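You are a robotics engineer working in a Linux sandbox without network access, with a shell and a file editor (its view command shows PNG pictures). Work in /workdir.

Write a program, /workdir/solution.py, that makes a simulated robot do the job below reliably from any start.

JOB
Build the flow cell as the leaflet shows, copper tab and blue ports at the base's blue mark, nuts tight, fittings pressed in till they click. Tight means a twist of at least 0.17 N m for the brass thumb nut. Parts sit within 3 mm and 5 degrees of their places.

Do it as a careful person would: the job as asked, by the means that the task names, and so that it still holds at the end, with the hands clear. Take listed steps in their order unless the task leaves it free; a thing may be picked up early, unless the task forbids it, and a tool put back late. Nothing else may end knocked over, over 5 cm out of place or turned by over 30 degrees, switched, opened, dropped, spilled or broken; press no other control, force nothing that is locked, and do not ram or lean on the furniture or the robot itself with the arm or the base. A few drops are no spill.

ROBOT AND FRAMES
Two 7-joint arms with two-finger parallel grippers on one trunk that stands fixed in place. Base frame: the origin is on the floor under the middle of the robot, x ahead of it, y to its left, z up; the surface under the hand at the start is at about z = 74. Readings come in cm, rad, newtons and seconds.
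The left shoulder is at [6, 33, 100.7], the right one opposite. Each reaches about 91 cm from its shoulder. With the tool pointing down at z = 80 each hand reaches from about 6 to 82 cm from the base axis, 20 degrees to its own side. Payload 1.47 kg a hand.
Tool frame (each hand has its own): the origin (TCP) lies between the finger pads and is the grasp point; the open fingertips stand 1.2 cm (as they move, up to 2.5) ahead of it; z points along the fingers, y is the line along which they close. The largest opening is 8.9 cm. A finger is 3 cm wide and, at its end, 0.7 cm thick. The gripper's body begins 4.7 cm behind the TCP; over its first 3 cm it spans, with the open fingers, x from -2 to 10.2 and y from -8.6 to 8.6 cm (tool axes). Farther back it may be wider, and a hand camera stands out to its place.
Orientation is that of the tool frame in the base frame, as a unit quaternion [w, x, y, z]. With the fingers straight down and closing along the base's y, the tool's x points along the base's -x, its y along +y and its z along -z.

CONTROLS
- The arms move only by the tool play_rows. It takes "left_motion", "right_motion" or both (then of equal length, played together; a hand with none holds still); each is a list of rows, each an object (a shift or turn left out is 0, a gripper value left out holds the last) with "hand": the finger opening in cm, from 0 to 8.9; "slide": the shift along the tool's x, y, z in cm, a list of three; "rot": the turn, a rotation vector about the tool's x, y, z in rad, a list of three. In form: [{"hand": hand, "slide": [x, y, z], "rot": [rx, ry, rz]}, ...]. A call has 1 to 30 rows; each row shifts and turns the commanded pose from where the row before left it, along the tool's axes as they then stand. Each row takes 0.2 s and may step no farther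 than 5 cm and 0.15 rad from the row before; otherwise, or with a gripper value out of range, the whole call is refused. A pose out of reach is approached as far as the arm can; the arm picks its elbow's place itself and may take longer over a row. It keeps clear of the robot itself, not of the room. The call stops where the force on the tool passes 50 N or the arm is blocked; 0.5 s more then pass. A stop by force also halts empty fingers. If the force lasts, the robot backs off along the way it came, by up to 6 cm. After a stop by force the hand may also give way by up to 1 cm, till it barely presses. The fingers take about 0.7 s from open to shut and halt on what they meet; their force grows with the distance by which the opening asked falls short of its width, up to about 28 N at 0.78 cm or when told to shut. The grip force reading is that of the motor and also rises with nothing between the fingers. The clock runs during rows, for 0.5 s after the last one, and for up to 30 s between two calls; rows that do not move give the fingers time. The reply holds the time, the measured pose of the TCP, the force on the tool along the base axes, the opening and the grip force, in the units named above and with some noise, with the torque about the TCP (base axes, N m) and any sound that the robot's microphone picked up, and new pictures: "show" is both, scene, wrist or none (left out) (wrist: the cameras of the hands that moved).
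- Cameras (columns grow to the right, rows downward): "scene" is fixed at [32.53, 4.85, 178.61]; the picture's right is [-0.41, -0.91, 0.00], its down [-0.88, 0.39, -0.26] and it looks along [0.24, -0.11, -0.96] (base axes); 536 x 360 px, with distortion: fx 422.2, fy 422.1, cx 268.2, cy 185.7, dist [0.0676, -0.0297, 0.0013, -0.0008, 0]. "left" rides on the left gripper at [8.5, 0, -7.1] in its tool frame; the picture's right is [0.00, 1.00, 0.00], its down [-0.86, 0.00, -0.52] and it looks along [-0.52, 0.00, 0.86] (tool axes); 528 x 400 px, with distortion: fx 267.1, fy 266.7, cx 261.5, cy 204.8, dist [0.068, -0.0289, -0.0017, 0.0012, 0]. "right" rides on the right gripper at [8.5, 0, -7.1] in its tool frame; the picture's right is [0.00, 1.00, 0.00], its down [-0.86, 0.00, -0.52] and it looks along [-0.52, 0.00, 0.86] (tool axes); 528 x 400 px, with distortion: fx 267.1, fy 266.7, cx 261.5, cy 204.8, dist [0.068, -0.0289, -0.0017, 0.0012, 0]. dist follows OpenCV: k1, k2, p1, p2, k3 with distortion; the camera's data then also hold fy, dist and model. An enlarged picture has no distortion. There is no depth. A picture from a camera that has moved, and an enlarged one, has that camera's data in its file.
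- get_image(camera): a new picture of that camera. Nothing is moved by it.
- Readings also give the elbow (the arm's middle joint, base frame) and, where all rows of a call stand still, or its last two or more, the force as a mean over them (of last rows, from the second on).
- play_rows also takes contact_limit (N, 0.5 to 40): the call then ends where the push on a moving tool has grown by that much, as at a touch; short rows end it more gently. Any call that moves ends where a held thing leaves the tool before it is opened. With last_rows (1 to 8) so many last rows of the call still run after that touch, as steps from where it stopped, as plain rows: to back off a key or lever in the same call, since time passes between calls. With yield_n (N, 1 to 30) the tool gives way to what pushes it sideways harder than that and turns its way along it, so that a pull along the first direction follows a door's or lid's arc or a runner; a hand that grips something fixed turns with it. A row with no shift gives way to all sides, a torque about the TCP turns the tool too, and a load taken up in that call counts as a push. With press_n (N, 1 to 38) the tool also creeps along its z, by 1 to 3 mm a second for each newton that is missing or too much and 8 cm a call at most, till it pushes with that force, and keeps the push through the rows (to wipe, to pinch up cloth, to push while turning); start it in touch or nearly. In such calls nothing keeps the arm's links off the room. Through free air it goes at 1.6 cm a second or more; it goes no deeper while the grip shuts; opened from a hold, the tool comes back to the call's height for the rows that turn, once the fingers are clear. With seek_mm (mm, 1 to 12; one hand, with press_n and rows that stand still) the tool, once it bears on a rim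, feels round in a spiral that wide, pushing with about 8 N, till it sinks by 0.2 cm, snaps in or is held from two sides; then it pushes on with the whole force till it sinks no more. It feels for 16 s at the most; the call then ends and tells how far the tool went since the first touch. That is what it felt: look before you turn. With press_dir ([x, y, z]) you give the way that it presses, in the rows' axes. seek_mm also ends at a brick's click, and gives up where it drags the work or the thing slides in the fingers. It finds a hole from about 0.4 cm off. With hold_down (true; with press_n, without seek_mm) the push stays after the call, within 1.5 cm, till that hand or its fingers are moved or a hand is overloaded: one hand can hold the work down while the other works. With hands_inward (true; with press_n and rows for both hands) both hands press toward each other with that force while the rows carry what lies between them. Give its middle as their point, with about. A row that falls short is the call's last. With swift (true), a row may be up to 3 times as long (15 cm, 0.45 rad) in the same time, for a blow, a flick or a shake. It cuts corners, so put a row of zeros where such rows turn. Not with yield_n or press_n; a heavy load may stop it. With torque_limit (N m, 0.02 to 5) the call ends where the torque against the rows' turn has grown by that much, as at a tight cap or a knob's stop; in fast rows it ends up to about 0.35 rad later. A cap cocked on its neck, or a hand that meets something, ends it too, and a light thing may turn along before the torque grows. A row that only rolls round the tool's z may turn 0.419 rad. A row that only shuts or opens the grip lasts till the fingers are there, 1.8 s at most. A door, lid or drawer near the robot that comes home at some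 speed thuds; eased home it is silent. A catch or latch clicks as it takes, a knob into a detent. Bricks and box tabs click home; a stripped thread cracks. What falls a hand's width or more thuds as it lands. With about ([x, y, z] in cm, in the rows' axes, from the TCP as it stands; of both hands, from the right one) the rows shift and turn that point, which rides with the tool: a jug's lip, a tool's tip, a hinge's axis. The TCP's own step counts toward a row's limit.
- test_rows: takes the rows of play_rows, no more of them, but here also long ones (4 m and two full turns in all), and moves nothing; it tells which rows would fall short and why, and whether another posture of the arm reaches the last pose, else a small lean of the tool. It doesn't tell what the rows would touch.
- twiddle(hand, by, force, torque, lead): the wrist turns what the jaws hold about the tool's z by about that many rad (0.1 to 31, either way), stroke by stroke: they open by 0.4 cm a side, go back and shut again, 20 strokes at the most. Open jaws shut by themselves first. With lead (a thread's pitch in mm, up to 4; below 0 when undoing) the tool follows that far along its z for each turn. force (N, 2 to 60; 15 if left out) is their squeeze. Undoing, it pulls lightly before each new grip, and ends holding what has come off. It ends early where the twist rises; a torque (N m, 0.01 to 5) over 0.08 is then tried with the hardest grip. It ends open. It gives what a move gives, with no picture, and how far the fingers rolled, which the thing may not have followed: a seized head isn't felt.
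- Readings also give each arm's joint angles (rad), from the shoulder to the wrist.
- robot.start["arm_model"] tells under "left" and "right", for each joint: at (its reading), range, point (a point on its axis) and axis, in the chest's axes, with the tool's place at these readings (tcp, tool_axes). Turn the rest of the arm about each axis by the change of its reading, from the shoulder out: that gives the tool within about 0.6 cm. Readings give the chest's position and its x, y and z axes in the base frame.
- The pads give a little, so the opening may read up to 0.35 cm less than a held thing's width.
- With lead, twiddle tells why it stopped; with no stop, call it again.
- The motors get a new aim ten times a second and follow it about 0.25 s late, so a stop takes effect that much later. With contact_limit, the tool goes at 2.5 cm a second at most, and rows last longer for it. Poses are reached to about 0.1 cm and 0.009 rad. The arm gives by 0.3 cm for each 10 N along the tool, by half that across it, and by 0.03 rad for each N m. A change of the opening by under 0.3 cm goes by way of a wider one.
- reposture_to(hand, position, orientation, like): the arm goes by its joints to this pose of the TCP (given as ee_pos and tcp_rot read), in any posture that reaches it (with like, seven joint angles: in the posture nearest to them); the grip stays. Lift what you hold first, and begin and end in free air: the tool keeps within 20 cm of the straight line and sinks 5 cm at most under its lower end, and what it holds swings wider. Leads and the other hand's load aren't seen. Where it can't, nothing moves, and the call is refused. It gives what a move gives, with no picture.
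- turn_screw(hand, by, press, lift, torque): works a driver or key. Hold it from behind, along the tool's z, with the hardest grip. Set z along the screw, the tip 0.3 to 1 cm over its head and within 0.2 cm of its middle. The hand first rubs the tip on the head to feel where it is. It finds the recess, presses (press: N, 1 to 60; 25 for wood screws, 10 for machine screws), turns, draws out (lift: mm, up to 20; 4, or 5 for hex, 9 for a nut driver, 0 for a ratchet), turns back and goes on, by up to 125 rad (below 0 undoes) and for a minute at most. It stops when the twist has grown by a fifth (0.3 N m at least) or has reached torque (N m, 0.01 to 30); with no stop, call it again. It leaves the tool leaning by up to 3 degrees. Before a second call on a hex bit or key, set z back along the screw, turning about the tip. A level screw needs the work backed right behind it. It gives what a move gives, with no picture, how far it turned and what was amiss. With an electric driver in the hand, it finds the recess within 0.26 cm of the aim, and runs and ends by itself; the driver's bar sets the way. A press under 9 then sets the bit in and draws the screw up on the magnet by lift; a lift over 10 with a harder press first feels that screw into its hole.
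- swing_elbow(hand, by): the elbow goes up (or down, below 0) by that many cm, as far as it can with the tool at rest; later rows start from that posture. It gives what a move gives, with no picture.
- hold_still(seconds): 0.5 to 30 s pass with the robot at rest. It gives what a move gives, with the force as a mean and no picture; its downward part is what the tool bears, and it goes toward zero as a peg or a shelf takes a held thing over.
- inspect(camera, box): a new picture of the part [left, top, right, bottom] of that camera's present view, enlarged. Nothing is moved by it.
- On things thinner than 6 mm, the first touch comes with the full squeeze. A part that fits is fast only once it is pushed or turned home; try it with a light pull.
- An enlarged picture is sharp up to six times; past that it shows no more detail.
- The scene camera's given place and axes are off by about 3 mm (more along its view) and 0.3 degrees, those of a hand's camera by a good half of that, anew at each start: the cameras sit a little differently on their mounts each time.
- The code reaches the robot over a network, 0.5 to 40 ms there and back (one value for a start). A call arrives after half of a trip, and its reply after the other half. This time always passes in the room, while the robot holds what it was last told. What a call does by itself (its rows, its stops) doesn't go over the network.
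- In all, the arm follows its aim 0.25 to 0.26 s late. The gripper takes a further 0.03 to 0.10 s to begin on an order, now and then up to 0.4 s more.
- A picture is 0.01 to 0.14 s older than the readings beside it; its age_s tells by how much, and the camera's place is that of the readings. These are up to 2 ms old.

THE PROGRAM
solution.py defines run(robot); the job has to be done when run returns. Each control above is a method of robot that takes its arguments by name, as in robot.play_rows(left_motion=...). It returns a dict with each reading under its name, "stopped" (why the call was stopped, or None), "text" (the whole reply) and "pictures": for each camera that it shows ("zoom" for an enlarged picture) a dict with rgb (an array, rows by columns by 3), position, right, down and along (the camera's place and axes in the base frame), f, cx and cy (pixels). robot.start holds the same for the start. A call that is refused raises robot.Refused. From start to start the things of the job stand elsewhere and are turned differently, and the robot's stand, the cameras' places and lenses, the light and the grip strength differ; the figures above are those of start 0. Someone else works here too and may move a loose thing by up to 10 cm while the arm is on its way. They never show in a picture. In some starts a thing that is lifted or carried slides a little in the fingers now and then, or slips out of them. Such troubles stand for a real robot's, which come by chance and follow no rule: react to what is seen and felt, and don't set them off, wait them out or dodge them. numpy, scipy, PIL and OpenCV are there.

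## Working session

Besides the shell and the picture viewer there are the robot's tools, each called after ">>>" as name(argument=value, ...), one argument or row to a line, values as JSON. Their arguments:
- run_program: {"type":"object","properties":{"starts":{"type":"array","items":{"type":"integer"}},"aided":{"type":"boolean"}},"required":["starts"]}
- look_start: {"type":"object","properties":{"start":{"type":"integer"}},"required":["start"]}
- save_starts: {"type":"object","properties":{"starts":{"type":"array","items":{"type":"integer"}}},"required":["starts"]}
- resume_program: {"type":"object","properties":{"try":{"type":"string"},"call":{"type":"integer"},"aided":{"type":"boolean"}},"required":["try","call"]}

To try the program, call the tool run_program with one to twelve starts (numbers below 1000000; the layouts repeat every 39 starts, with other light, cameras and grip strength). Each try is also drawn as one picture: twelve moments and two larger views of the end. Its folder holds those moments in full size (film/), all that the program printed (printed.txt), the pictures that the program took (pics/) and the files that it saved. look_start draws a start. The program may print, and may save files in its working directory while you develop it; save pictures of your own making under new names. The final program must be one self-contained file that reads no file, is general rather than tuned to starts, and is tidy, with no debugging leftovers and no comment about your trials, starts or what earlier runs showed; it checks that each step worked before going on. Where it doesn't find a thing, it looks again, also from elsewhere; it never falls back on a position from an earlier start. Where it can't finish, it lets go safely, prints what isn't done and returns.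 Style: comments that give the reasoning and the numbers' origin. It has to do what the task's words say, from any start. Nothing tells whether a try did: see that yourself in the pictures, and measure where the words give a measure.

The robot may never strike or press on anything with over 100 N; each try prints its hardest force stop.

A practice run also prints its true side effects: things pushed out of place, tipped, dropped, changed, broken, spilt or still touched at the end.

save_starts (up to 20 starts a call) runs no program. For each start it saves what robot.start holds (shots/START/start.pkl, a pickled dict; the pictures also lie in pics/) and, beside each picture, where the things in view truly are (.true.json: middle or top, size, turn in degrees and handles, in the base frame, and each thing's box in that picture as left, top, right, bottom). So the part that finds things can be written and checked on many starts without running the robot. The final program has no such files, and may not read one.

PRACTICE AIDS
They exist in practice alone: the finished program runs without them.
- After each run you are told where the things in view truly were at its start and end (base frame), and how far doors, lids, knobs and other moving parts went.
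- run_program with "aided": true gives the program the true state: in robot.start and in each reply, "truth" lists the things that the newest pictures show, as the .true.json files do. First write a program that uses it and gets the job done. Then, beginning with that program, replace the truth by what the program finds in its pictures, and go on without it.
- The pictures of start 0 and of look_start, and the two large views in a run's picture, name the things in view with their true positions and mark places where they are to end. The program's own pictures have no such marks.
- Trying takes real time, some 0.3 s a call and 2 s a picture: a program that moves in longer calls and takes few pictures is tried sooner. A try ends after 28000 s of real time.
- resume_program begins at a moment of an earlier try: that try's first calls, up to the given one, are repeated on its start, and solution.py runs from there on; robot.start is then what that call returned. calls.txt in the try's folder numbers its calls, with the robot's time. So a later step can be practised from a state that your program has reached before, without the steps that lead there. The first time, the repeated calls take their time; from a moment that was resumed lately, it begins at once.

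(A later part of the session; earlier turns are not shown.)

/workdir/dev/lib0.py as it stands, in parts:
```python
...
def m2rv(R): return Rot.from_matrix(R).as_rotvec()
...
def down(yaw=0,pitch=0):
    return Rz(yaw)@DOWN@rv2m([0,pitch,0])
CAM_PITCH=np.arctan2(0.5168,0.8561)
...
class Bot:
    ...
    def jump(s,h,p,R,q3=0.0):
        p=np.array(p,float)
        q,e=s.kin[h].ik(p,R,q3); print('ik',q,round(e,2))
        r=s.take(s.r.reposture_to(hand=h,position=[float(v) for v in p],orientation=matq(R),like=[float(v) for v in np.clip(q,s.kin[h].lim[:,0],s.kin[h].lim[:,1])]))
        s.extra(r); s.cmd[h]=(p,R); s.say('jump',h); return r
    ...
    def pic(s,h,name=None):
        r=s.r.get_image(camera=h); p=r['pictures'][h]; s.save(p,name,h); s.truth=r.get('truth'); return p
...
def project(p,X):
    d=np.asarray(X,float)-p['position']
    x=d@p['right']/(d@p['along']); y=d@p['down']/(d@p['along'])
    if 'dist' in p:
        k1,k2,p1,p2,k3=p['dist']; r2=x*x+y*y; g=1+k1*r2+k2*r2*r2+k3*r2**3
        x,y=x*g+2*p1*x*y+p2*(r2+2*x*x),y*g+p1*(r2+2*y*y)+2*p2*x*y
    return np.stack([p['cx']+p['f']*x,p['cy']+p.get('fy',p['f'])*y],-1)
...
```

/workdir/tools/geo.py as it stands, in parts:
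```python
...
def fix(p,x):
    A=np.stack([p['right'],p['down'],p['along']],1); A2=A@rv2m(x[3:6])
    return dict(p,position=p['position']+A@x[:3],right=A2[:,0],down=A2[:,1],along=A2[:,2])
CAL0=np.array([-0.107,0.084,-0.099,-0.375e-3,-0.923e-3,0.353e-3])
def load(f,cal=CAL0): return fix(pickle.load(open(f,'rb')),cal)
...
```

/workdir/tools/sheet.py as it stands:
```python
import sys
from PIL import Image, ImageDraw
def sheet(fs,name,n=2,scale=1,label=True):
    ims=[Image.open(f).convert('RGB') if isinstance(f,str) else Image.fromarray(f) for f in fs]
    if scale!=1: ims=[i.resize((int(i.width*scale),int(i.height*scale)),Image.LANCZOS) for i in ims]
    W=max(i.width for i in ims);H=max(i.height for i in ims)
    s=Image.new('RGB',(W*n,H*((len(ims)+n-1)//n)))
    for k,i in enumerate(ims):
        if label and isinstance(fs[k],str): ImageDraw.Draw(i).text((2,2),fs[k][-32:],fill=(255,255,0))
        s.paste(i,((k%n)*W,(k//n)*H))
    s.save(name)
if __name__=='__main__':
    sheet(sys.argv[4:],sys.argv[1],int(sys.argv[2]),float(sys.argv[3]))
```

>>> run_program(
  starts=[10,11,12,13,14,15,16,17,18,19],
  aided=true,
)

```text
start 10: the program ran to its end; ended at 15 s after 16 calls; force stops 0; side effects: none; picture: runs/014_start10/film.png
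truly, at the start (base frame, cm): cell base middle [63.7, -8.7, 78.2], turned 162.0 degrees; copper cathode middle [50.0, 23.4, 75.6], turned 175.0 degrees; black gasket middle [50.4, 15.4, 75.6], turned 175.0 degrees; white flow frame middle [70.4, 5.4, 75.9], turned -5.0 degrees; black gasket middle [60.0, 6.4, 75.6], turned -5.0 degrees; orange membrane middle [60.8, 14.4, 75.6], turned -5.0 degrees; black gasket middle [71.1, 13.4, 75.6], turned -5.0 degrees; white flow frame middle [49.7, 7.4, 75.9], turned 175.0 degrees; black gasket middle [61.5, 22.3, 75.6], turned -5.0 degrees; titanium anode middle [73.1, 21.2, 75.6], turned -5.0 degrees; carbon felt pad middle [45.1, -27.5, 74.5], turned 149.0 degrees; cell end plate middle [43.6, -15.0, 74.7], turned -139.0 degrees; brass thumb nut middle [54.6, -21.9, 74.8], turned -59.0 degrees; brass thumb nut middle [51.7, -29.5, 74.8], turned 89.0 degrees; brass thumb nut middle [63.9, -27.2, 74.8], turned 177.0 degrees; brass thumb nut middle [55.3, -34.3, 74.8], turned 32.0 degrees
truly, at the end (base frame, cm): cell base middle [63.7, -8.7, 78.2], turned 162.0 degrees; copper cathode middle [50.0, 23.4, 75.6], turned 175.0 degrees; black gasket middle [50.4, 15.4, 75.6], turned 175.0 degrees; white flow frame middle [70.4, 5.4, 75.9], turned -5.0 degrees; black gasket middle [60.0, 6.4, 75.6], turned -5.0 degrees; orange membrane middle [60.8, 14.4, 75.6], turned -5.0 degrees; black gasket middle [71.1, 13.4, 75.6], turned -5.0 degrees; white flow frame middle [49.7, 7.4, 75.9], turned 175.0 degrees; black gasket middle [61.5, 22.3, 75.6], turned -5.0 degrees; titanium anode middle [73.1, 21.2, 75.6], turned -5.0 degrees; carbon felt pad middle [45.1, -27.5, 74.5], turned 149.0 degrees; cell end plate middle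 [43.6, -15.0, 74.7], turned -139.0 degrees; brass thumb nut middle [54.6, -21.9, 74.8], turned -59.0 degrees; brass thumb nut middle [51.7, -29.5, 74.8], turned 89.0 degrees; brass thumb nut middle [63.9, -27.2, 74.8], turned 177.0 degrees; brass thumb nut middle [55.3, -34.3, 74.8], turned 32.0 degrees

start 11: the program ran to its end; ended at 14 s after 16 calls; force stops 0; side effects: none; picture: runs/014_start11/film.png
truly, at the start (base frame, cm): cell base middle [67.4, -9.3, 78.2], turned 157.0 degrees; copper cathode middle [47.3, 21.3, 75.6], turned -176.0 degrees; black gasket middle [49.0, 13.4, 75.6], turned -176.0 degrees; white flow frame middle [70.2, 6.7, 75.9], turned 4.0 degrees; black gasket middle [59.9, 6.1, 75.6], turned 4.0 degrees; orange membrane middle [59.4, 14.0, 75.6], turned 4.0 degrees; black gasket middle [69.7, 14.7, 75.6], turned 4.0 degrees; white flow frame middle [49.5, 5.4, 75.9], turned -176.0 degrees; black gasket middle [58.8, 22.0, 75.6], turned 4.0 degrees; titanium anode middle [70.4, 22.8, 75.6], turned 4.0 degrees; carbon felt pad middle [50.2, -28.1, 74.5], turned -15.0 degrees; cell end plate middle [48.9, -8.7, 74.7], turned 105.0 degrees; brass thumb nut middle [54.2, -22.6, 74.8], turned 19.0 degrees; brass thumb nut middle [62.1, -21.9, 74.8], turned 57.0 degrees; brass thumb nut middle [56.5, -29.2, 74.8], turned -106.0 degrees; brass thumb nut middle [56.2, -41.2, 74.8], turned 100.0 degrees
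truly, at the end (base frame, cm): cell base middle [67.4, -9.3, 78.2], turned 157.0 degrees; copper cathode middle [47.3, 21.3, 75.6], turned -176.0 degrees; black gasket middle [49.0, 13.4, 75.6], turned -176.0 degrees; white flow frame middle [70.2, 6.7, 75.9], turned 4.0 degrees; black gasket middle [59.9, 6.1, 75.6], turned 4.0 degrees; orange membrane middle [59.4, 14.0, 75.6], turned 4.0 degrees; black gasket middle [69.7, 14.7, 75.6], turned 4.0 degrees; white flow frame middle [49.5, 5.4, 75.9], turned -176.0 degrees; black gasket middle [58.8, 22.0, 75.6], turned 4.0 degrees; titanium anode middle [70.4, 22.8, 75.6], turned 4.0 degrees; carbon felt pad middle [50.2, -28.1, 74.5], turned -15.0 degrees; cell end plate middle [48.9, -8.7, 74.7], turned 105.0 degrees; brass thumb nut middle [54.2, -22.6, 74.8], turned 19.0 degrees; brass thumb nut middle [62.1, -21.9, 74.8], turned 57.0 degrees; brass thumb nut middle [56.5, -29.2, 74.8], turned -106.0 degrees; brass thumb nut middle [56.2, -41.2, 74.8], turned 100.0 degrees

start 12: the program ran to its end; ended at 13 s after 16 calls; force stops 0; side effects: none; picture: runs/014_start12/film.png
truly, at the start (base frame, cm): cell base middle [62.0, -20.8, 78.2], turned -91.0 degrees; copper cathode middle [45.5, 8.0, 75.6], turned -167.0 degrees; black gasket middle [48.4, 0.5, 75.6], turned -167.0 degrees; white flow frame middle [70.5, -2.8, 75.9], turned 13.0 degrees; black gasket middle [60.3, -5.1, 75.6], turned 13.0 degrees; orange membrane middle [58.6, 2.7, 75.6], turned 13.0 degrees; black gasket middle [68.7, 5.0, 75.6], turned 13.0 degrees; white flow frame middle [50.2, -7.3, 75.9], turned -167.0 degrees; black gasket middle [56.8, 10.5, 75.6], turned 13.0 degrees; titanium anode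 middle [68.1, 13.1, 75.6], turned 13.0 degrees; carbon felt pad middle [52.7, -42.8, 74.5], turned 46.0 degrees; cell end plate middle [44.9, -23.6, 74.7], turned -68.0 degrees; brass thumb nut middle [68.7, -30.4, 74.8], turned 4.0 degrees; brass thumb nut middle [62.8, -32.5, 74.8], turned 79.0 degrees; brass thumb nut middle [66.9, -37.3, 74.8], turned 98.0 degrees; brass thumb nut middle [82.3, -44.1, 74.8], turned 67.0 degrees
truly, at the end (base frame, cm): cell base middle [62.0, -20.8, 78.2], turned -91.0 degrees; copper cathode middle [45.5, 8.0, 75.6], turned -167.0 degrees; black gasket middle [48.4, 0.5, 75.6], turned -167.0 degrees; white flow frame middle [70.5, -2.8, 75.9], turned 13.0 degrees; black gasket middle [60.3, -5.1, 75.6], turned 13.0 degrees; orange membrane middle [58.6, 2.7, 75.6], turned 13.0 degrees; black gasket middle [68.7, 5.0, 75.6], turned 13.0 degrees; white flow frame middle [50.2, -7.3, 75.9], turned -167.0 degrees; black gasket middle [56.8, 10.5, 75.6], turned 13.0 degrees; titanium anode middle [68.1, 13.1, 75.6], turned 13.0 degrees; carbon felt pad middle [52.7, -42.8, 74.5], turned 46.0 degrees; cell end plate middle [44.9, -23.6, 74.7], turned -68.0 degrees; brass thumb nut middle [68.7, -30.4, 74.8], turned 4.0 degrees; brass thumb nut middle [62.8, -32.5, 74.8], turned 79.0 degrees; brass thumb nut middle [66.9, -37.3, 74.8], turned 98.0 degrees; brass thumb nut middle [82.3, -44.1, 74.8], turned 67.0 degrees

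start 13: the program ran to its end; ended at 13 s after 16 calls; force stops 0; side effects: none; picture: runs/014_start13/film.png
truly, at the start (base frame, cm): cell base middle [61.1, -10.8, 78.2], turned 26.0 degrees; copper cathode middle [50.1, 22.5, 75.6], turned 170.0 degrees; black gasket middle [49.8, 14.4, 75.6], turned 170.0 degrees; white flow frame middle [68.8, 2.8, 75.9], turned -10.0 degrees; black gasket middle [58.6, 4.7, 75.6], turned -10.0 degrees; orange membrane middle [60.0, 12.5, 75.6], turned -10.0 degrees; black gasket middle [70.3, 10.7, 75.6], turned -10.0 degrees; white flow frame middle [48.4, 6.6, 75.9], turned 170.0 degrees; black gasket middle [61.5, 20.4, 75.6], turned -10.0 degrees; titanium anode middle [72.9, 18.3, 75.6], turned -10.0 degrees; carbon felt pad middle [41.2, -34.2, 74.5], turned 46.0 degrees; cell end plate middle [39.7, -16.7, 74.7], turned 83.0 degrees; brass thumb nut middle [51.2, -25.7, 74.8], turned 155.0 degrees; brass thumb nut middle [60.5, -23.5, 74.8], turned 128.0 degrees; brass thumb nut middle [57.8, -33.8, 74.8], turned 53.0 degrees; brass thumb nut middle [56.6, -44.4, 74.8], turned 25.0 degrees
truly, at the end (base frame, cm): cell base middle [61.1, -10.8, 78.2], turned 26.0 degrees; copper cathode middle [50.1, 22.5, 75.6], turned 170.0 degrees; black gasket middle [49.8, 14.4, 75.6], turned 170.0 degrees; white flow frame middle [68.8, 2.8, 75.9], turned -10.0 degrees; black gasket middle [58.6, 4.7, 75.6], turned -10.0 degrees; orange membrane middle [60.0, 12.5, 75.6], turned -10.0 degrees; black gasket middle [70.3, 10.7, 75.6], turned -10.0 degrees; white flow frame middle [48.4, 6.6, 75.9], turned 170.0 degrees; black gasket middle [61.5, 20.4, 75.6], turned -10.0 degrees; titanium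 anode middle [72.9, 18.3, 75.6], turned -10.0 degrees; carbon felt pad middle [41.2, -34.2, 74.5], turned 46.0 degrees; cell end plate middle [39.7, -16.7, 74.7], turned 83.0 degrees; brass thumb nut middle [51.2, -25.7, 74.8], turned 155.0 degrees; brass thumb nut middle [60.5, -23.5, 74.8], turned 128.0 degrees; brass thumb nut middle [57.8, -33.8, 74.8], turned 53.0 degrees; brass thumb nut middle [56.6, -44.4, 74.8], turned 25.0 degrees

start 14: the program ran to its end; ended at 16 s after 16 calls; force stops 0; side effects: none; picture: runs/014_start14/film.png
truly, at the start (base frame, cm): cell base middle [58.6, -13.3, 78.2], turned -117.0 degrees; copper cathode middle [43.2, 15.5, 75.6], turned -166.0 degrees; black gasket middle [46.3, 8.0, 75.6], turned -166.0 degrees; white flow frame middle [68.4, 5.4, 75.9], turned 14.0 degrees; black gasket middle [58.3, 2.8, 75.6], turned 14.0 degrees; orange membrane middle [56.4, 10.6, 75.6], turned 14.0 degrees; black gasket middle [66.4, 13.1, 75.6], turned 14.0 degrees; white flow frame middle [48.3, 0.3, 75.9], turned -166.0 degrees; black gasket middle [54.4, 18.3, 75.6], turned 14.0 degrees; titanium anode middle [65.6, 21.2, 75.6], turned 14.0 degrees; carbon felt pad middle [38.9, -43.1, 74.5], turned -83.0 degrees; cell end plate middle [40.0, -16.9, 74.7], turned -166.0 degrees; brass thumb nut middle [71.3, -10.2, 74.8], turned -18.0 degrees; brass thumb nut middle [53.5, -26.7, 74.8], turned 46.0 degrees; brass thumb nut middle [65.8, -34.9, 74.8], turned -169.0 degrees; brass thumb nut middle [48.8, -35.3, 74.8], turned -154.0 degrees
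truly, at the end (base frame, cm): cell base middle [58.6, -13.3, 78.2], turned -117.0 degrees; copper cathode middle [43.2, 15.5, 75.6], turned -166.0 degrees; black gasket middle [46.3, 8.0, 75.6], turned -166.0 degrees; white flow frame middle [68.4, 5.4, 75.9], turned 14.0 degrees; black gasket middle [58.3, 2.8, 75.6], turned 14.0 degrees; orange membrane middle [56.4, 10.6, 75.6], turned 14.0 degrees; black gasket middle [66.4, 13.1, 75.6], turned 14.0 degrees; white flow frame middle [48.3, 0.3, 75.9], turned -166.0 degrees; black gasket middle [54.4, 18.3, 75.6], turned 14.0 degrees; titanium anode middle [65.6, 21.2, 75.6], turned 14.0 degrees; carbon felt pad middle [38.9, -43.1, 74.5], turned -83.0 degrees; cell end plate middle [40.0, -16.9, 74.7], turned -166.0 degrees; brass thumb nut middle [71.3, -10.2, 74.8], turned -18.0 degrees; brass thumb nut middle [53.5, -26.7, 74.8], turned 46.0 degrees; brass thumb nut middle [65.8, -34.9, 74.8], turned -169.0 degrees; brass thumb nut middle [48.8, -35.3, 74.8], turned -154.0 degrees

start 15: the program ran to its end; ended at 15 s after 16 calls; force stops 0; side effects: none; picture: runs/014_start15/film.png
truly, at the start (base frame, cm): cell base middle [60.6, -13.4, 78.2], turned -93.0 degrees; copper cathode middle [53.3, 22.5, 75.6], turned 173.0 degrees; black gasket middle [53.5, 14.4, 75.6], turned 173.0 degrees; white flow frame middle [73.1, 3.8, 75.9], turned -7.0 degrees; black gasket middle [62.8, 5.1, 75.6], turned -7.0 degrees; orange membrane middle [63.8, 13.1, 75.6], turned -7.0 degrees; black gasket middle [74.1, 11.7, 75.6], turned -7.0 degrees; white flow frame middle [52.5, 6.5, 75.9], turned 173.0 degrees; black gasket middle [64.8, 21.0, 75.6], turned -7.0 degrees; titanium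 anode middle [76.3, 19.5, 75.6], turned -7.0 degrees; carbon felt pad middle [53.9, -43.0, 74.5], turned -96.0 degrees; cell end plate middle [40.3, -22.8, 74.7], turned -130.0 degrees; brass thumb nut middle [58.3, -3.5, 74.8], turned -141.0 degrees; brass thumb nut middle [58.4, -26.5, 74.8], turned 64.0 degrees; brass thumb nut middle [70.3, -31.6, 74.8], turned -159.0 degrees; brass thumb nut middle [62.8, -35.5, 74.8], turned 96.0 degrees
truly, at the end (base frame, cm): cell base middle [60.6, -13.4, 78.2], turned -93.0 degrees; copper cathode middle [53.3, 22.5, 75.6], turned 173.0 degrees; black gasket middle [53.5, 14.4, 75.6], turned 173.0 degrees; white flow frame middle [73.1, 3.8, 75.9], turned -7.0 degrees; black gasket middle [62.8, 5.1, 75.6], turned -7.0 degrees; orange membrane middle [63.8, 13.1, 75.6], turned -7.0 degrees; black gasket middle [74.1, 11.7, 75.6], turned -7.0 degrees; white flow frame middle [52.5, 6.5, 75.9], turned 173.0 degrees; black gasket middle [64.8, 21.0, 75.6], turned -7.0 degrees; titanium anode middle [76.3, 19.5, 75.6], turned -7.0 degrees; carbon felt pad middle [53.9, -43.0, 74.5], turned -96.0 degrees; cell end plate middle [40.3, -22.8, 74.7], turned -130.0 degrees; brass thumb nut middle [58.3, -3.5, 74.8], turned -141.0 degrees; brass thumb nut middle [58.4, -26.5, 74.8], turned 64.0 degrees; brass thumb nut middle [70.3, -31.6, 74.8], turned -159.0 degrees; brass thumb nut middle [62.8, -35.5, 74.8], turned 96.0 degrees

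start 16: the program ran to its end; ended at 14 s after 16 calls; force stops 0; side effects: none; picture: runs/014_start16/film.png
truly, at the start (base frame, cm): cell base middle [63.8, -20.6, 78.2], turned 144.0 degrees; copper cathode middle [50.1, 9.7, 75.6], turned -180.0 degrees; black gasket middle [51.3, 1.7, 75.6], turned -180.0 degrees; white flow frame middle [72.1, -6.2, 75.9], turned 0.0 degrees; black gasket middle [61.7, -6.3, 75.6], turned 0.0 degrees; orange membrane middle [61.7, 1.7, 75.6], turned 0.0 degrees; black gasket middle [72.1, 1.8, 75.6], turned 0.0 degrees; white flow frame middle [51.3, -6.3, 75.9], turned -180.0 degrees; black gasket middle [61.7, 9.7, 75.6], turned 0.0 degrees; titanium anode middle [73.3, 9.8, 75.6], turned 0.0 degrees; carbon felt pad middle [54.5, -34.8, 74.5], turned -52.0 degrees; cell end plate middle [40.8, -26.7, 74.7], turned 61.0 degrees; brass thumb nut middle [60.2, -34.9, 74.8], turned 130.0 degrees; brass thumb nut middle [57.0, -43.7, 74.8], turned 88.0 degrees; brass thumb nut middle [40.6, -40.8, 74.8], turned 29.0 degrees; brass thumb nut middle [74.5, -50.6, 74.8], turned 147.0 degrees
truly, at the end (base frame, cm): cell base middle [63.8, -20.6, 78.2], turned 144.0 degrees; copper cathode middle [50.1, 9.7, 75.6], turned -180.0 degrees; black gasket middle [51.3, 1.7, 75.6], turned -180.0 degrees; white flow frame middle [72.1, -6.2, 75.9], turned 0.0 degrees; black gasket middle [61.7, -6.3, 75.6], turned 0.0 degrees; orange membrane middle [61.7, 1.7, 75.6], turned 0.0 degrees; black gasket middle [72.1, 1.8, 75.6], turned 0.0 degrees; white flow frame middle [51.3, -6.3, 75.9], turned -180.0 degrees; black gasket middle [61.7, 9.7, 75.6], turned 0.0 degrees; titanium anode middle [73.3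, 9.8, 75.6], turned 0.0 degrees; carbon felt pad middle [54.5, -34.8, 74.5], turned -52.0 degrees; cell end plate middle [40.8, -26.7, 74.7], turned 61.0 degrees; brass thumb nut middle [60.2, -34.9, 74.8], turned 130.0 degrees; brass thumb nut middle [57.0, -43.7, 74.8], turned 88.0 degrees; brass thumb nut middle [40.6, -40.8, 74.8], turned 29.0 degrees; brass thumb nut middle [74.5, -50.6, 74.8], turned 147.0 degrees

start 17: the program ran to its end; ended at 14 s after 16 calls; force stops 0; side effects: none; picture: runs/014_start17/film.png
truly, at the start (base frame, cm): cell base middle [53.6, -10.9, 78.2], turned -12.0 degrees; copper cathode middle [43.6, 19.4, 75.6], turned -179.0 degrees; black gasket middle [44.9, 11.4, 75.6], turned -179.0 degrees; white flow frame middle [65.8, 3.7, 75.9], turned 1.0 degrees; black gasket middle [55.4, 3.5, 75.6], turned 1.0 degrees; orange membrane middle [55.3, 11.5, 75.6], turned 1.0 degrees; black gasket middle [65.7, 11.7, 75.6], turned 1.0 degrees; white flow frame middle [45.0, 3.4, 75.9], turned -179.0 degrees; black gasket middle [55.2, 19.5, 75.6], turned 1.0 degrees; titanium anode middle [66.8, 19.7, 75.6], turned 1.0 degrees; carbon felt pad middle [64.5, -36.6, 74.5], turned -124.0 degrees; cell end plate middle [35.5, -20.6, 74.7], turned 179.0 degrees; brass thumb nut middle [74.4, -4.9, 74.8], turned 73.0 degrees; brass thumb nut middle [53.7, -22.6, 74.8], turned -63.0 degrees; brass thumb nut middle [63.5, -21.5, 74.8], turned 25.0 degrees; brass thumb nut middle [57.9, -43.0, 74.8], turned 154.0 degrees
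truly, at the end (base frame, cm): cell base middle [53.6, -10.9, 78.2], turned -12.0 degrees; copper cathode middle [43.6, 19.4, 75.6], turned -179.0 degrees; black gasket middle [44.9, 11.4, 75.6], turned -179.0 degrees; white flow frame middle [65.8, 3.7, 75.9], turned 1.0 degrees; black gasket middle [55.4, 3.5, 75.6], turned 1.0 degrees; orange membrane middle [55.3, 11.5, 75.6], turned 1.0 degrees; black gasket middle [65.7, 11.7, 75.6], turned 1.0 degrees; white flow frame middle [45.0, 3.4, 75.9], turned -179.0 degrees; black gasket middle [55.2, 19.5, 75.6], turned 1.0 degrees; titanium anode middle [66.8, 19.7, 75.6], turned 1.0 degrees; carbon felt pad middle [64.5, -36.6, 74.5], turned -124.0 degrees; cell end plate middle [35.5, -20.6, 74.7], turned 179.0 degrees; brass thumb nut middle [74.4, -4.9, 74.8], turned 73.0 degrees; brass thumb nut middle [53.7, -22.6, 74.8], turned -63.0 degrees; brass thumb nut middle [63.5, -21.5, 74.8], turned 25.0 degrees; brass thumb nut middle [57.9, -43.0, 74.8], turned 154.0 degrees

start 18: the program ran to its end; ended at 14 s after 16 calls; force stops 0; side effects: none; picture: runs/014_start18/film.png
truly, at the start (base frame, cm): cell base middle [53.8, -11.3, 78.2], turned 4.0 degrees; copper cathode middle [54.9, 17.9, 75.6], turned 177.0 degrees; black gasket middle [55.7, 9.8, 75.6], turned 177.0 degrees; white flow frame middle [76.1, 0.8, 75.9], turned -3.0 degrees; black gasket middle [65.7, 1.3, 75.6], turned -3.0 degrees; orange membrane middle [66.1, 9.3, 75.6], turned -3.0 degrees; black gasket middle [76.5, 8.8, 75.6], turned -3.0 degrees; white flow frame middle [55.3, 1.8, 75.9], turned 177.0 degrees; black gasket middle [66.5, 17.3, 75.6], turned -3.0 degrees; titanium anode middle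 [78.1, 16.7, 75.6], turned -3.0 degrees; carbon felt pad middle [52.5, -41.3, 74.5], turned 9.0 degrees; cell end plate middle [45.3, -27.1, 74.7], turned 150.0 degrees; brass thumb nut middle [76.9, -12.8, 74.8], turned -58.0 degrees; brass thumb nut middle [62.8, -25.2, 74.8], turned 15.0 degrees; brass thumb nut middle [67.4, -40.6, 74.8], turned 71.0 degrees; brass thumb nut middle [75.9, -50.2, 74.8], turned 64.0 degrees
truly, at the end (base frame, cm): cell base middle [53.8, -11.3, 78.2], turned 4.0 degrees; copper cathode middle [54.9, 17.9, 75.6], turned 177.0 degrees; black gasket middle [55.7, 9.8, 75.6], turned 177.0 degrees; white flow frame middle [76.1, 0.8, 75.9], turned -3.0 degrees; black gasket middle [65.7, 1.3, 75.6], turned -3.0 degrees; orange membrane middle [66.1, 9.3, 75.6], turned -3.0 degrees; black gasket middle [76.5, 8.8, 75.6], turned -3.0 degrees; white flow frame middle [55.3, 1.8, 75.9], turned 177.0 degrees; black gasket middle [66.5, 17.3, 75.6], turned -3.0 degrees; titanium anode middle [78.1, 16.7, 75.6], turned -3.0 degrees; carbon felt pad middle [52.5, -41.3, 74.5], turned 9.0 degrees; cell end plate middle [45.3, -27.1, 74.7], turned 150.0 degrees; brass thumb nut middle [76.9, -12.8, 74.8], turned -58.0 degrees; brass thumb nut middle [62.8, -25.2, 74.8], turned 15.0 degrees; brass thumb nut middle [67.4, -40.6, 74.8], turned 71.0 degrees; brass thumb nut middle [75.9, -50.2, 74.8], turned 64.0 degrees

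start 19: the program ran to its end; ended at 14 s after 16 calls; force stops 0; side effects: none; picture: runs/014_start19/film.png
truly, at the start (base frame, cm): cell base middle [57.3, -14.9, 78.2], turned -9.0 degrees; copper cathode middle [43.4, 22.3, 75.6], turned 173.0 degrees; black gasket middle [43.7, 14.2, 75.6], turned 173.0 degrees; white flow frame middle [63.4, 3.8, 75.9], turned -7.0 degrees; black gasket middle [53.1, 5.0, 75.6], turned -7.0 degrees; orange membrane middle [54.0, 13.0, 75.6], turned -7.0 degrees; black gasket middle [64.4, 11.7, 75.6], turned -7.0 degrees; white flow frame middle [42.8, 6.2, 75.9], turned 173.0 degrees; black gasket middle [55.0, 20.9, 75.6], turned -7.0 degrees; titanium anode middle [66.5, 19.6, 75.6], turned -7.0 degrees; carbon felt pad middle [38.9, -30.3, 74.5], turned 80.0 degrees; cell end plate middle [39.5, -14.3, 74.7], turned -105.0 degrees; brass thumb nut middle [64.5, -5.2, 74.8], turned -171.0 degrees; brass thumb nut middle [62.0, -29.2, 74.8], turned -30.0 degrees; brass thumb nut middle [45.2, -27.1, 74.8], turned 55.0 degrees; brass thumb nut middle [52.6, -34.2, 74.8], turned 124.0 degrees
truly, at the end (base frame, cm): cell base middle [57.3, -14.9, 78.2], turned -9.0 degrees; copper cathode middle [43.4, 22.3, 75.6], turned 173.0 degrees; black gasket middle [43.7, 14.2, 75.6], turned 173.0 degrees; white flow frame middle [63.4, 3.8, 75.9], turned -7.0 degrees; black gasket middle [53.1, 5.0, 75.6], turned -7.0 degrees; orange membrane middle [54.0, 13.0, 75.6], turned -7.0 degrees; black gasket middle [64.4, 11.7, 75.6], turned -7.0 degrees; white flow frame middle [42.8, 6.2, 75.9], turned 173.0 degrees; black gasket middle [55.0, 20.9, 75.6], turned -7.0 degrees; titanium anode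 middle [66.5, 19.6, 75.6], turned -7.0 degrees; carbon felt pad middle [38.9, -30.3, 74.5], turned 80.0 degrees; cell end plate middle [39.5, -14.3, 74.7], turned -105.0 degrees; brass thumb nut middle [64.5, -5.2, 74.8], turned -171.0 degrees; brass thumb nut middle [62.0, -29.2, 74.8], turned -30.0 degrees; brass thumb nut middle [45.2, -27.1, 74.8], turned 55.0 degrees; brass thumb nut middle [52.6, -34.2, 74.8], turned 124.0 degrees
```

```bash
cd /workdir; mkdir -p data; for i in $(seq 0 19); do cp runs/01[34]_start$i/survey.pkl data/survey$i.pkl; done; python - <<'E'
import pickle,sys
sys.path.insert(0,'tools')
from sheet import sheet
s=pickle.load(open('data/survey1.pkl','rb'))
print([(p['f'],p['rgb'].shape,p['cx'],p['cy']) for p in s][:2]); print(type(s[0]['truth'])); 
t=s[3]['truth']; t=t['things'] if isinstance(t,dict) else t
print([x['name'] for x in t]); print([x for x in t if 'leaf' in x['name'] or 'holder' in x['name'] or 'fitt' in x['name']])
sheet([p['rgb'] for p in s],'/tmp/a.png',3,0.9)
E
```

```text
[(436.6, (399, 528, 3), 260.5, 325.0), (436.6, (399, 528, 3), 260.5, 325.0)]
<class 'list'>
['cell base', 'copper cathode', 'black gasket', 'white flow frame', 'black gasket', 'orange membrane', 'black gasket', 'white flow frame', 'black gasket', 'titanium anode', 'carbon felt pad', 'cell end plate', 'brass thumb nut', 'brass thumb nut', 'brass thumb nut', 'brass thumb nut']
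[]
```

View /tmp/a.png

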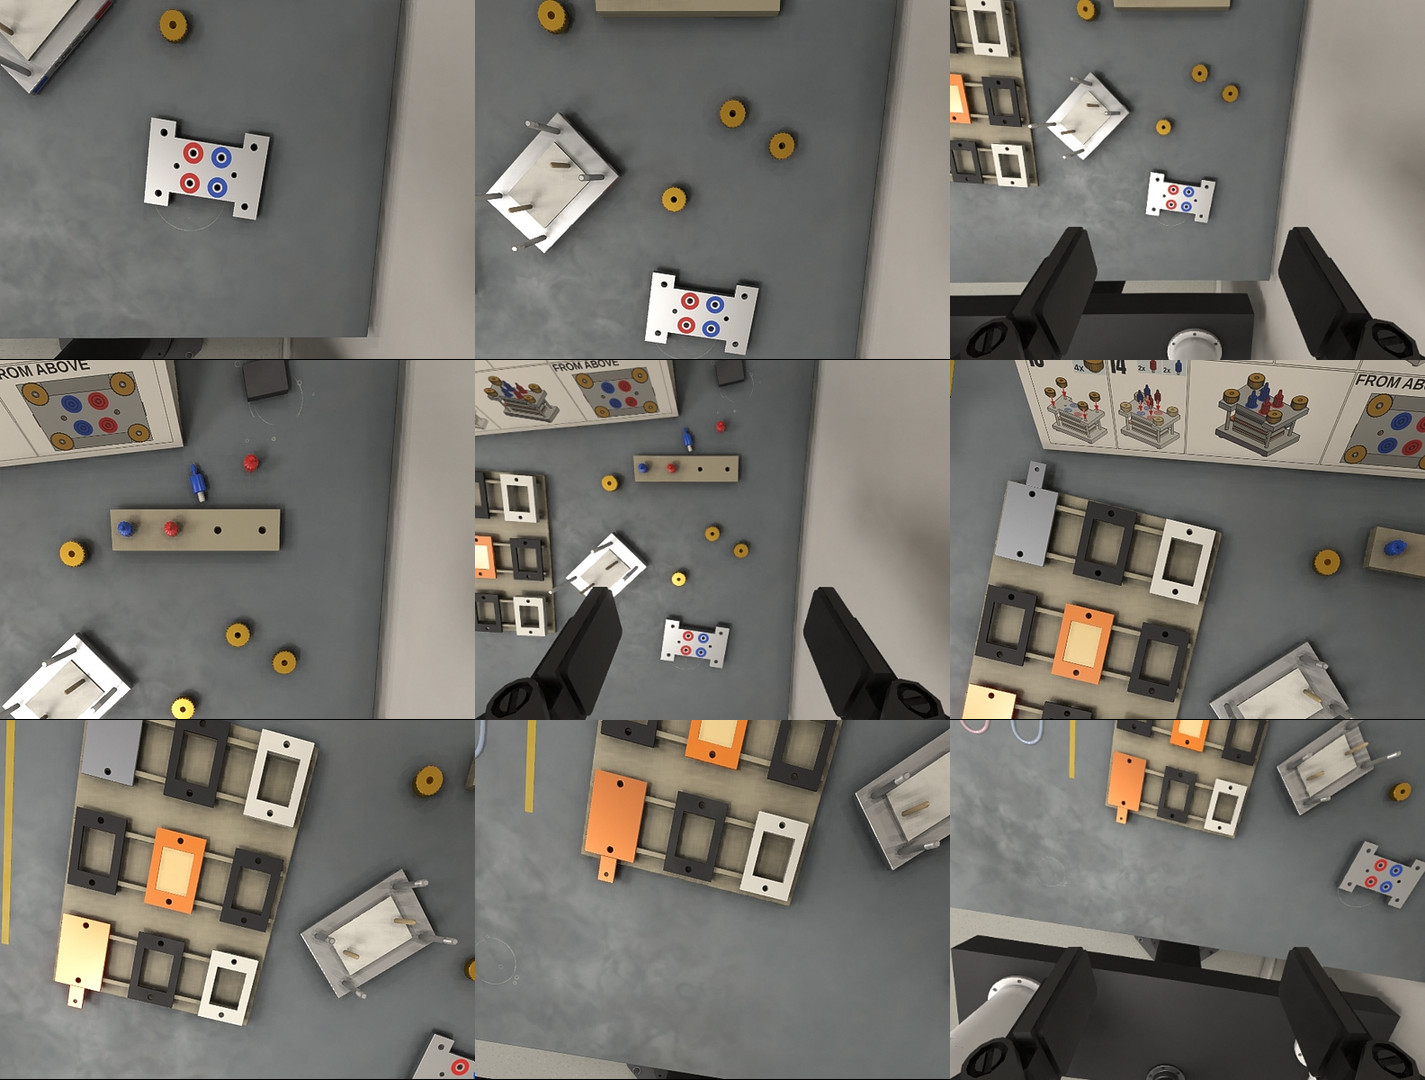

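```bash
cd /workdir; cat > /tmp/f.py <<'E'
exec(open('/workdir/tools/geo.py').read())
ims=[]
for i in range(20):
    s=[p for p in pickle.load(open(f'data/survey{i}.pkl','rb')) if 'dist' not in p]
    res=0.235
    gx=np.arange(102,26,-res);gy=np.arange(26,-62,-res)
    P=np.stack(list(np.meshgrid(gx,gy,indexing='ij'))+[np.full((len(gx),len(gy)),74.)],-1)
    out=np.zeros(P.shape,np.uint8);best=np.full(P.shape[:2],1e9)
    for p in s:
        u=project(p,P).astype(np.float32)
        im=cv2.remap(cv2.GaussianBlur(p['rgb'],(0,0),0.8),u[...,0],u[...,1],cv2.INTER_LINEAR)
        d=np.linalg.norm(P-p['position'],axis=-1)+1e9*((u[...,0]<1)|(u[...,0]>526)|(u[...,1]<1)|(u[...,1]>397))
        m=d<best; out[m]=im[m]; best[m]=d[m]
    cv2.putText(out,str(i),(5,300),0,0.6,(255,255,0),1)
    ims.append(out)
sheet(ims,'/tmp/a.png',5,1)
E
python /tmp/f.py
```

```text
(no output)
```

View /tmp/a.png

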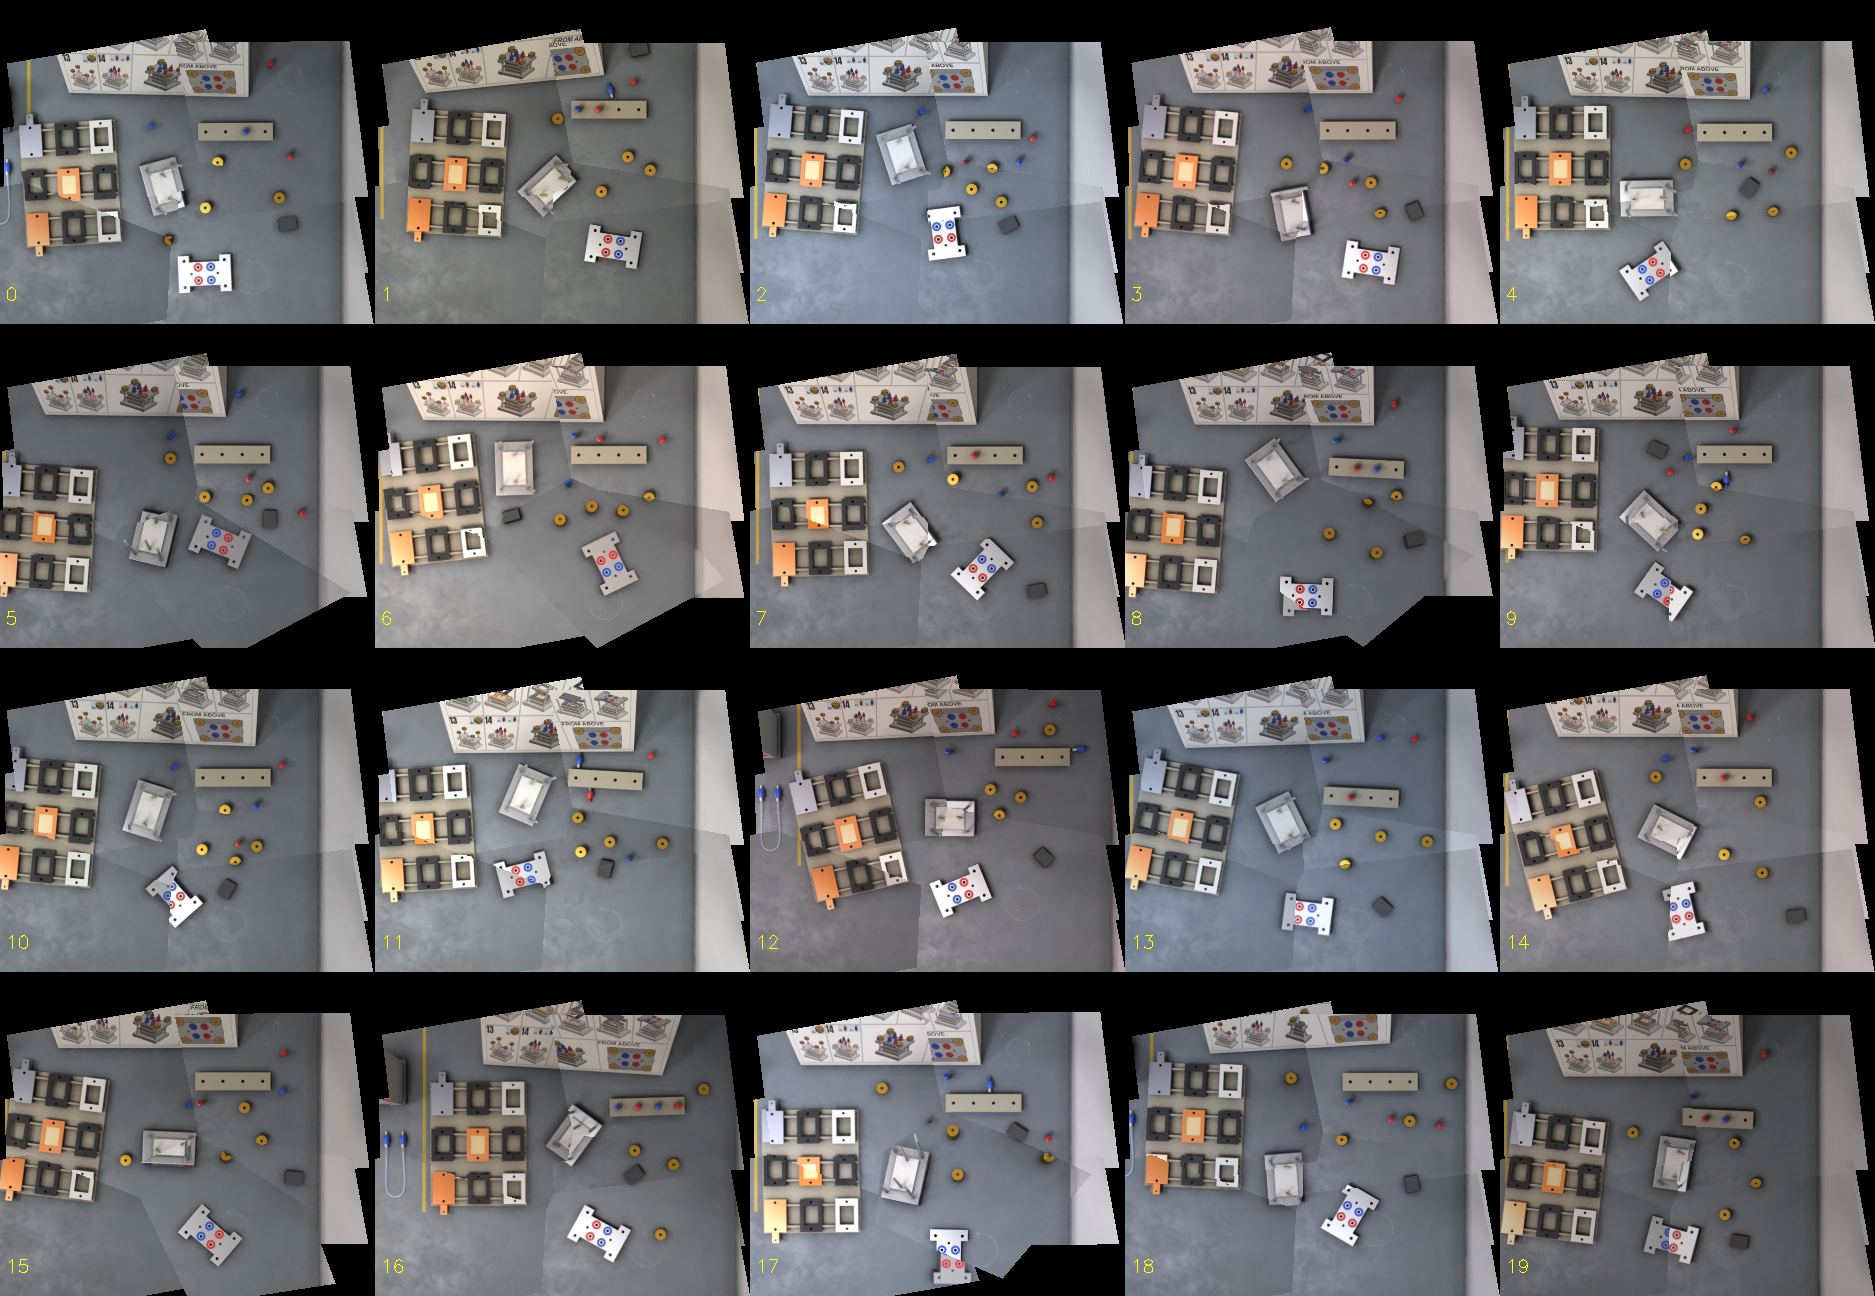

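```bash
cd /workdir; python - <<'E'
exec(open('/workdir/tools/geo.py').read())
for i in (0,5,6,8,15,17):
    s=pickle.load(open(f'data/survey{i}.pkl','rb')); st=pickle.load(open(f'shots/{i}/start.pkl','rb'))
    print(i,len(s),s[0]['tcp'][0],np.degrees(m2rv(s[0]['tcp'][1]@down(np.pi).T)).round(),st['right_ee_pos'],st['right_joint angles'],st['left_ee_pos'])
E
cat runs/013_start5/calls.txt | head -5; cat runs/013_start5/printed.txt | head; cat runs/013_start0/calls.txt | head -5
```

```text
0 9 [ 37.46 -32.98 109.11] [  0. -14.  -0.] [39.83, -23.57, 105.57] [0.787, -0.483, -0.408, 2.203, -0.188, 1.391, -2.686] [42.7, 17.85, 107.19]
5 9 [ 41.84 -22.18 104.45] [ -2.  -4. 135.] [42.54, -18.23, 102.54] [0.621, -0.291, -0.209, 2.166, -0.063, 1.262, -2.702] [37.06, 12.63, 107.35]
6 9 [ 44.89 -23.9  102.97] [ -2.  -4. 135.] [46.75, -20.31, 100.21] [0.688, -0.176, -0.36, 2.117, -0.066, 1.19, -2.786] [43.98, 14.41, 102.91]
8 9 [ 44.57 -23.67 102.4 ] [ -1.  -3. 147.] [45.84, -21.61, 100.8] [0.686, -0.225, -0.374, 2.143, -0.087, 1.21, -2.789] [44.6, 12.31, 102.15]
15 9 [ 41.78 -23.76 103.89] [ -3.  -6. 115.] [42.76, -17.7, 100.16] [0.616, -0.267, -0.202, 2.211, -0.058, 1.192, -2.698] [42.83, 17.49, 107.22]
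17 9 [ 46.77 -24.27 100.26] [ -0.  -3. 156.] [48.07, -23.24, 99.01] [0.86, -0.171, -0.597, 2.126, -0.105, 1.159, -2.829] [36.63, 13.86, 107.87]
1 2.5 s reposture_to
2 4.4 s reposture_to
3 4.4 s inspect
4 7.4 s reposture_to
5 7.4 s inspect
1 2.8 s reposture_to
2 6.5 s reposture_to
3 6.5 s inspect
4 8.6 s reposture_to
5 8.6 s inspect
```

```bash
cd /workdir; cat > dev/e10.py <<'E'
def run(robot):
    b=Bot(robot); D=np.radians; h='right'
    b.jump('left',[25,42,105],down(D(150)))
    R=down(D(180),D(14))
    if R[0,2]<0: R=down(D(180),-D(14))
    r=b.jump(h,np.array([44,-33,118.])-R@[8.5,0,-7.1],R); print(r['stopped']); print(r['text'][-500:])
    r=b.jump(h,np.array([44,-33,118.])-R@[8.5,0,-7.1],R); print(r['stopped'])
    b.jump(h,[50,-20,100],down(D(180)))
    R=down(D(90),-1.0); 
    if R[1,2]>0: R=down(D(90),1.0)
    b.jump('left',[50,22,108],down(D(-90),-(np.pi/2-CAM_PITCH)) if (down(D(-90),-(np.pi/2-CAM_PITCH))@[-0.5168,0,0.8561])[1]<-0.9 else down(D(-90),np.pi/2-CAM_PITCH))
    b.pic('left','wrist')
E
cat dev/lib0.py dev/e10.py > solution.py
```

```text
(no output)
```

>>> run_program(
  starts=[5],
  aided=true,
)

```text
start 5: the program ran to its end; ended at 13 s after 6 calls; force stops 0; side effects: none; picture: runs/015_start5/film.png
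truly, at the start (base frame, cm): cell base middle [51.7, -10.4, 78.2], turned 167.0 degrees; copper cathode middle [43.1, 23.6, 75.6], turned 176.0 degrees; black gasket middle [43.8, 15.5, 75.6], turned 176.0 degrees; white flow frame middle [64.0, 6.1, 75.9], turned -4.0 degrees; black gasket middle [53.6, 6.8, 75.6], turned -4.0 degrees; orange membrane middle [54.1, 14.8, 75.6], turned -4.0 degrees; black gasket middle [64.5, 14.1, 75.6], turned -4.0 degrees; white flow frame middle [43.2, 7.5, 75.9], turned 176.0 degrees; black gasket middle [54.7, 22.8, 75.6], turned -4.0 degrees; titanium anode middle [66.3, 22.0, 75.6], turned -4.0 degrees; carbon felt pad middle [56.1, -37.4, 74.5], turned 177.0 degrees; cell end plate middle [50.7, -25.4, 74.7], turned -112.0 degrees; brass thumb nut middle [70.2, -13.8, 74.8], turned -78.0 degrees; brass thumb nut middle [61.2, -22.7, 74.8], turned 69.0 degrees; brass thumb nut middle [60.5, -32.2, 74.8], turned 104.0 degrees; brass thumb nut middle [63.7, -37.1, 74.8], turned 2.0 degrees
truly, at the end (base frame, cm): cell base middle [51.7, -10.4, 78.2], turned 167.0 degrees; copper cathode middle [43.1, 23.6, 75.6], turned 176.0 degrees; black gasket middle [43.8, 15.5, 75.6], turned 176.0 degrees; white flow frame middle [64.0, 6.1, 75.9], turned -4.0 degrees; black gasket middle [53.6, 6.8, 75.6], turned -4.0 degrees; orange membrane middle [54.1, 14.8, 75.6], turned -4.0 degrees; black gasket middle [64.5, 14.1, 75.6], turned -4.0 degrees; white flow frame middle [43.2, 7.5, 75.9], turned 176.0 degrees; black gasket middle [54.7, 22.8, 75.6], turned -4.0 degrees; titanium anode middle [66.3, 22.0, 75.6], turned -4.0 degrees; carbon felt pad middle [56.1, -37.4, 74.5], turned 177.0 degrees; cell end plate middle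 [50.7, -25.4, 74.7], turned -112.0 degrees; brass thumb nut middle [70.2, -13.8, 74.8], turned -78.0 degrees; brass thumb nut middle [61.2, -22.7, 74.8], turned 69.0 degrees; brass thumb nut middle [60.5, -32.2, 74.8], turned 104.0 degrees; brass thumb nut middle [63.7, -37.1, 74.8], turned 2.0 degrees
52  0.     2.524 -0.     1.569 -0.966] 0.0
jump left [ 25.  42. 105.] err [-0.02  0.07 -0.03] [ 0.002 -0.001  0.   ] q [-0.419, -0.953, -0.016, 2.525, -0.014, 1.569, -0.951] F [-0.2, -0.4, 0.1] T [0.03, 0.04, 0.02] w 8.89 0.0 t 2.5
ik [-0.    -0.766  0.     2.396  0.     1.267  0.   ] 0.0
   | the right forearm leant on something, up to 17 N
   | stops so far: 1
   | stopped (right hand): the arm was blocked; the commanded pose is now the measured one
jump right [ 37.47 -33.   109.05] err [ 4.52  11.15  -4.625] [ 0.257 -0.048 -2.416] q [0.482, -0.398, -0.162, 2.217, -0.047, 1.264, -2.086] F [0.3, -0.3, 0.0] T [0.02, 0.01, 0.01] w 8.88 0.0 t 4.3
stopped (right hand): the arm was blocked; the commanded pose is now the measured one
 0.937, 0.024]
right_wrist_force: [0.3, -0.3, 0.0]
right_ft_torque: [0.02, 0.01, 0.01]
right_width: 8.88
right_grip_force: 0.0
right_joint angles: [0.482, -0.398, -0.162, 2.217, -0.047, 1.264, -2.086]
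right_elbow: [0.58, -36.86, 129.7]
the right forearm leant on something, up to 17 N
chest position: [-0.0, 0.03, 100.7]
chest axes: [[1.0, 0.0, -0.0001], [0.0, 1.0, -0.0004], [0.0001, 0.0004, 1.0]]
stops so far: 1
stopped (right hand): the arm was blocked; the commanded pose is now the measured one
ik [-0.    -0.766  0.     2.396  0.     1.267  0.   ] 0.0
   | the right forearm leant on something, up to 37 N
   | hardest press of base, trunk or arm so far: 33 N
   | stops so far: 2
   | stopped (right hand): the arm was blocked (forearm on something outside); the commanded pose is now the measured one
jump right [ 37.47 -33.   109.05] err [ 4.24  10.15  -4.275] [ 0.223 -0.058 -2.204] q [0.318, -0.426, -0.044, 2.238, 0.002, 1.258, -1.941] F [0.6, -0.1, -1.3] T [0.0, 0.02, -0.02] w 8.88 0.1 t 6.4
stopped (right hand): the arm was blocked (forearm on something outside); the commanded pose is now the measured one
ik [ 0.287 -0.056  0.     2.009  0.     1.189  0.287] 0.0
   | hardest press of base, trunk or arm so far: 33 N
   | stops so far: 2
jump right [ 50. -20. 100.] err [ 0.02  0.07 -0.01] [-0.002  0.004 -0.002] q [0.229, -0.058, 0.059, 2.011, 0.002, 1.185, 0.286] F [-0.4, 0.1, -0.1] T [0.0, -0.01, 0.01] w 8.88 0.0 t 9.6
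ik [-0.221 -0.054  0.     2.036  0.989  1.537  1.108] 0.0
   | hardest press of base, trunk or arm so far: 33 N
   | stops so far: 2
jump left [ 50.  22. 108.] err [-0.02 -0.06 -0.09] [ 0.001 -0.002  0.001] q [-0.25, -0.056, 0.028, 2.04, 0.993, 1.536, 1.105] F [-0.7, -0.1, 0.0] T [-0.03, 0.0, 0.03] w 8.89 0.0 t 12.6
```

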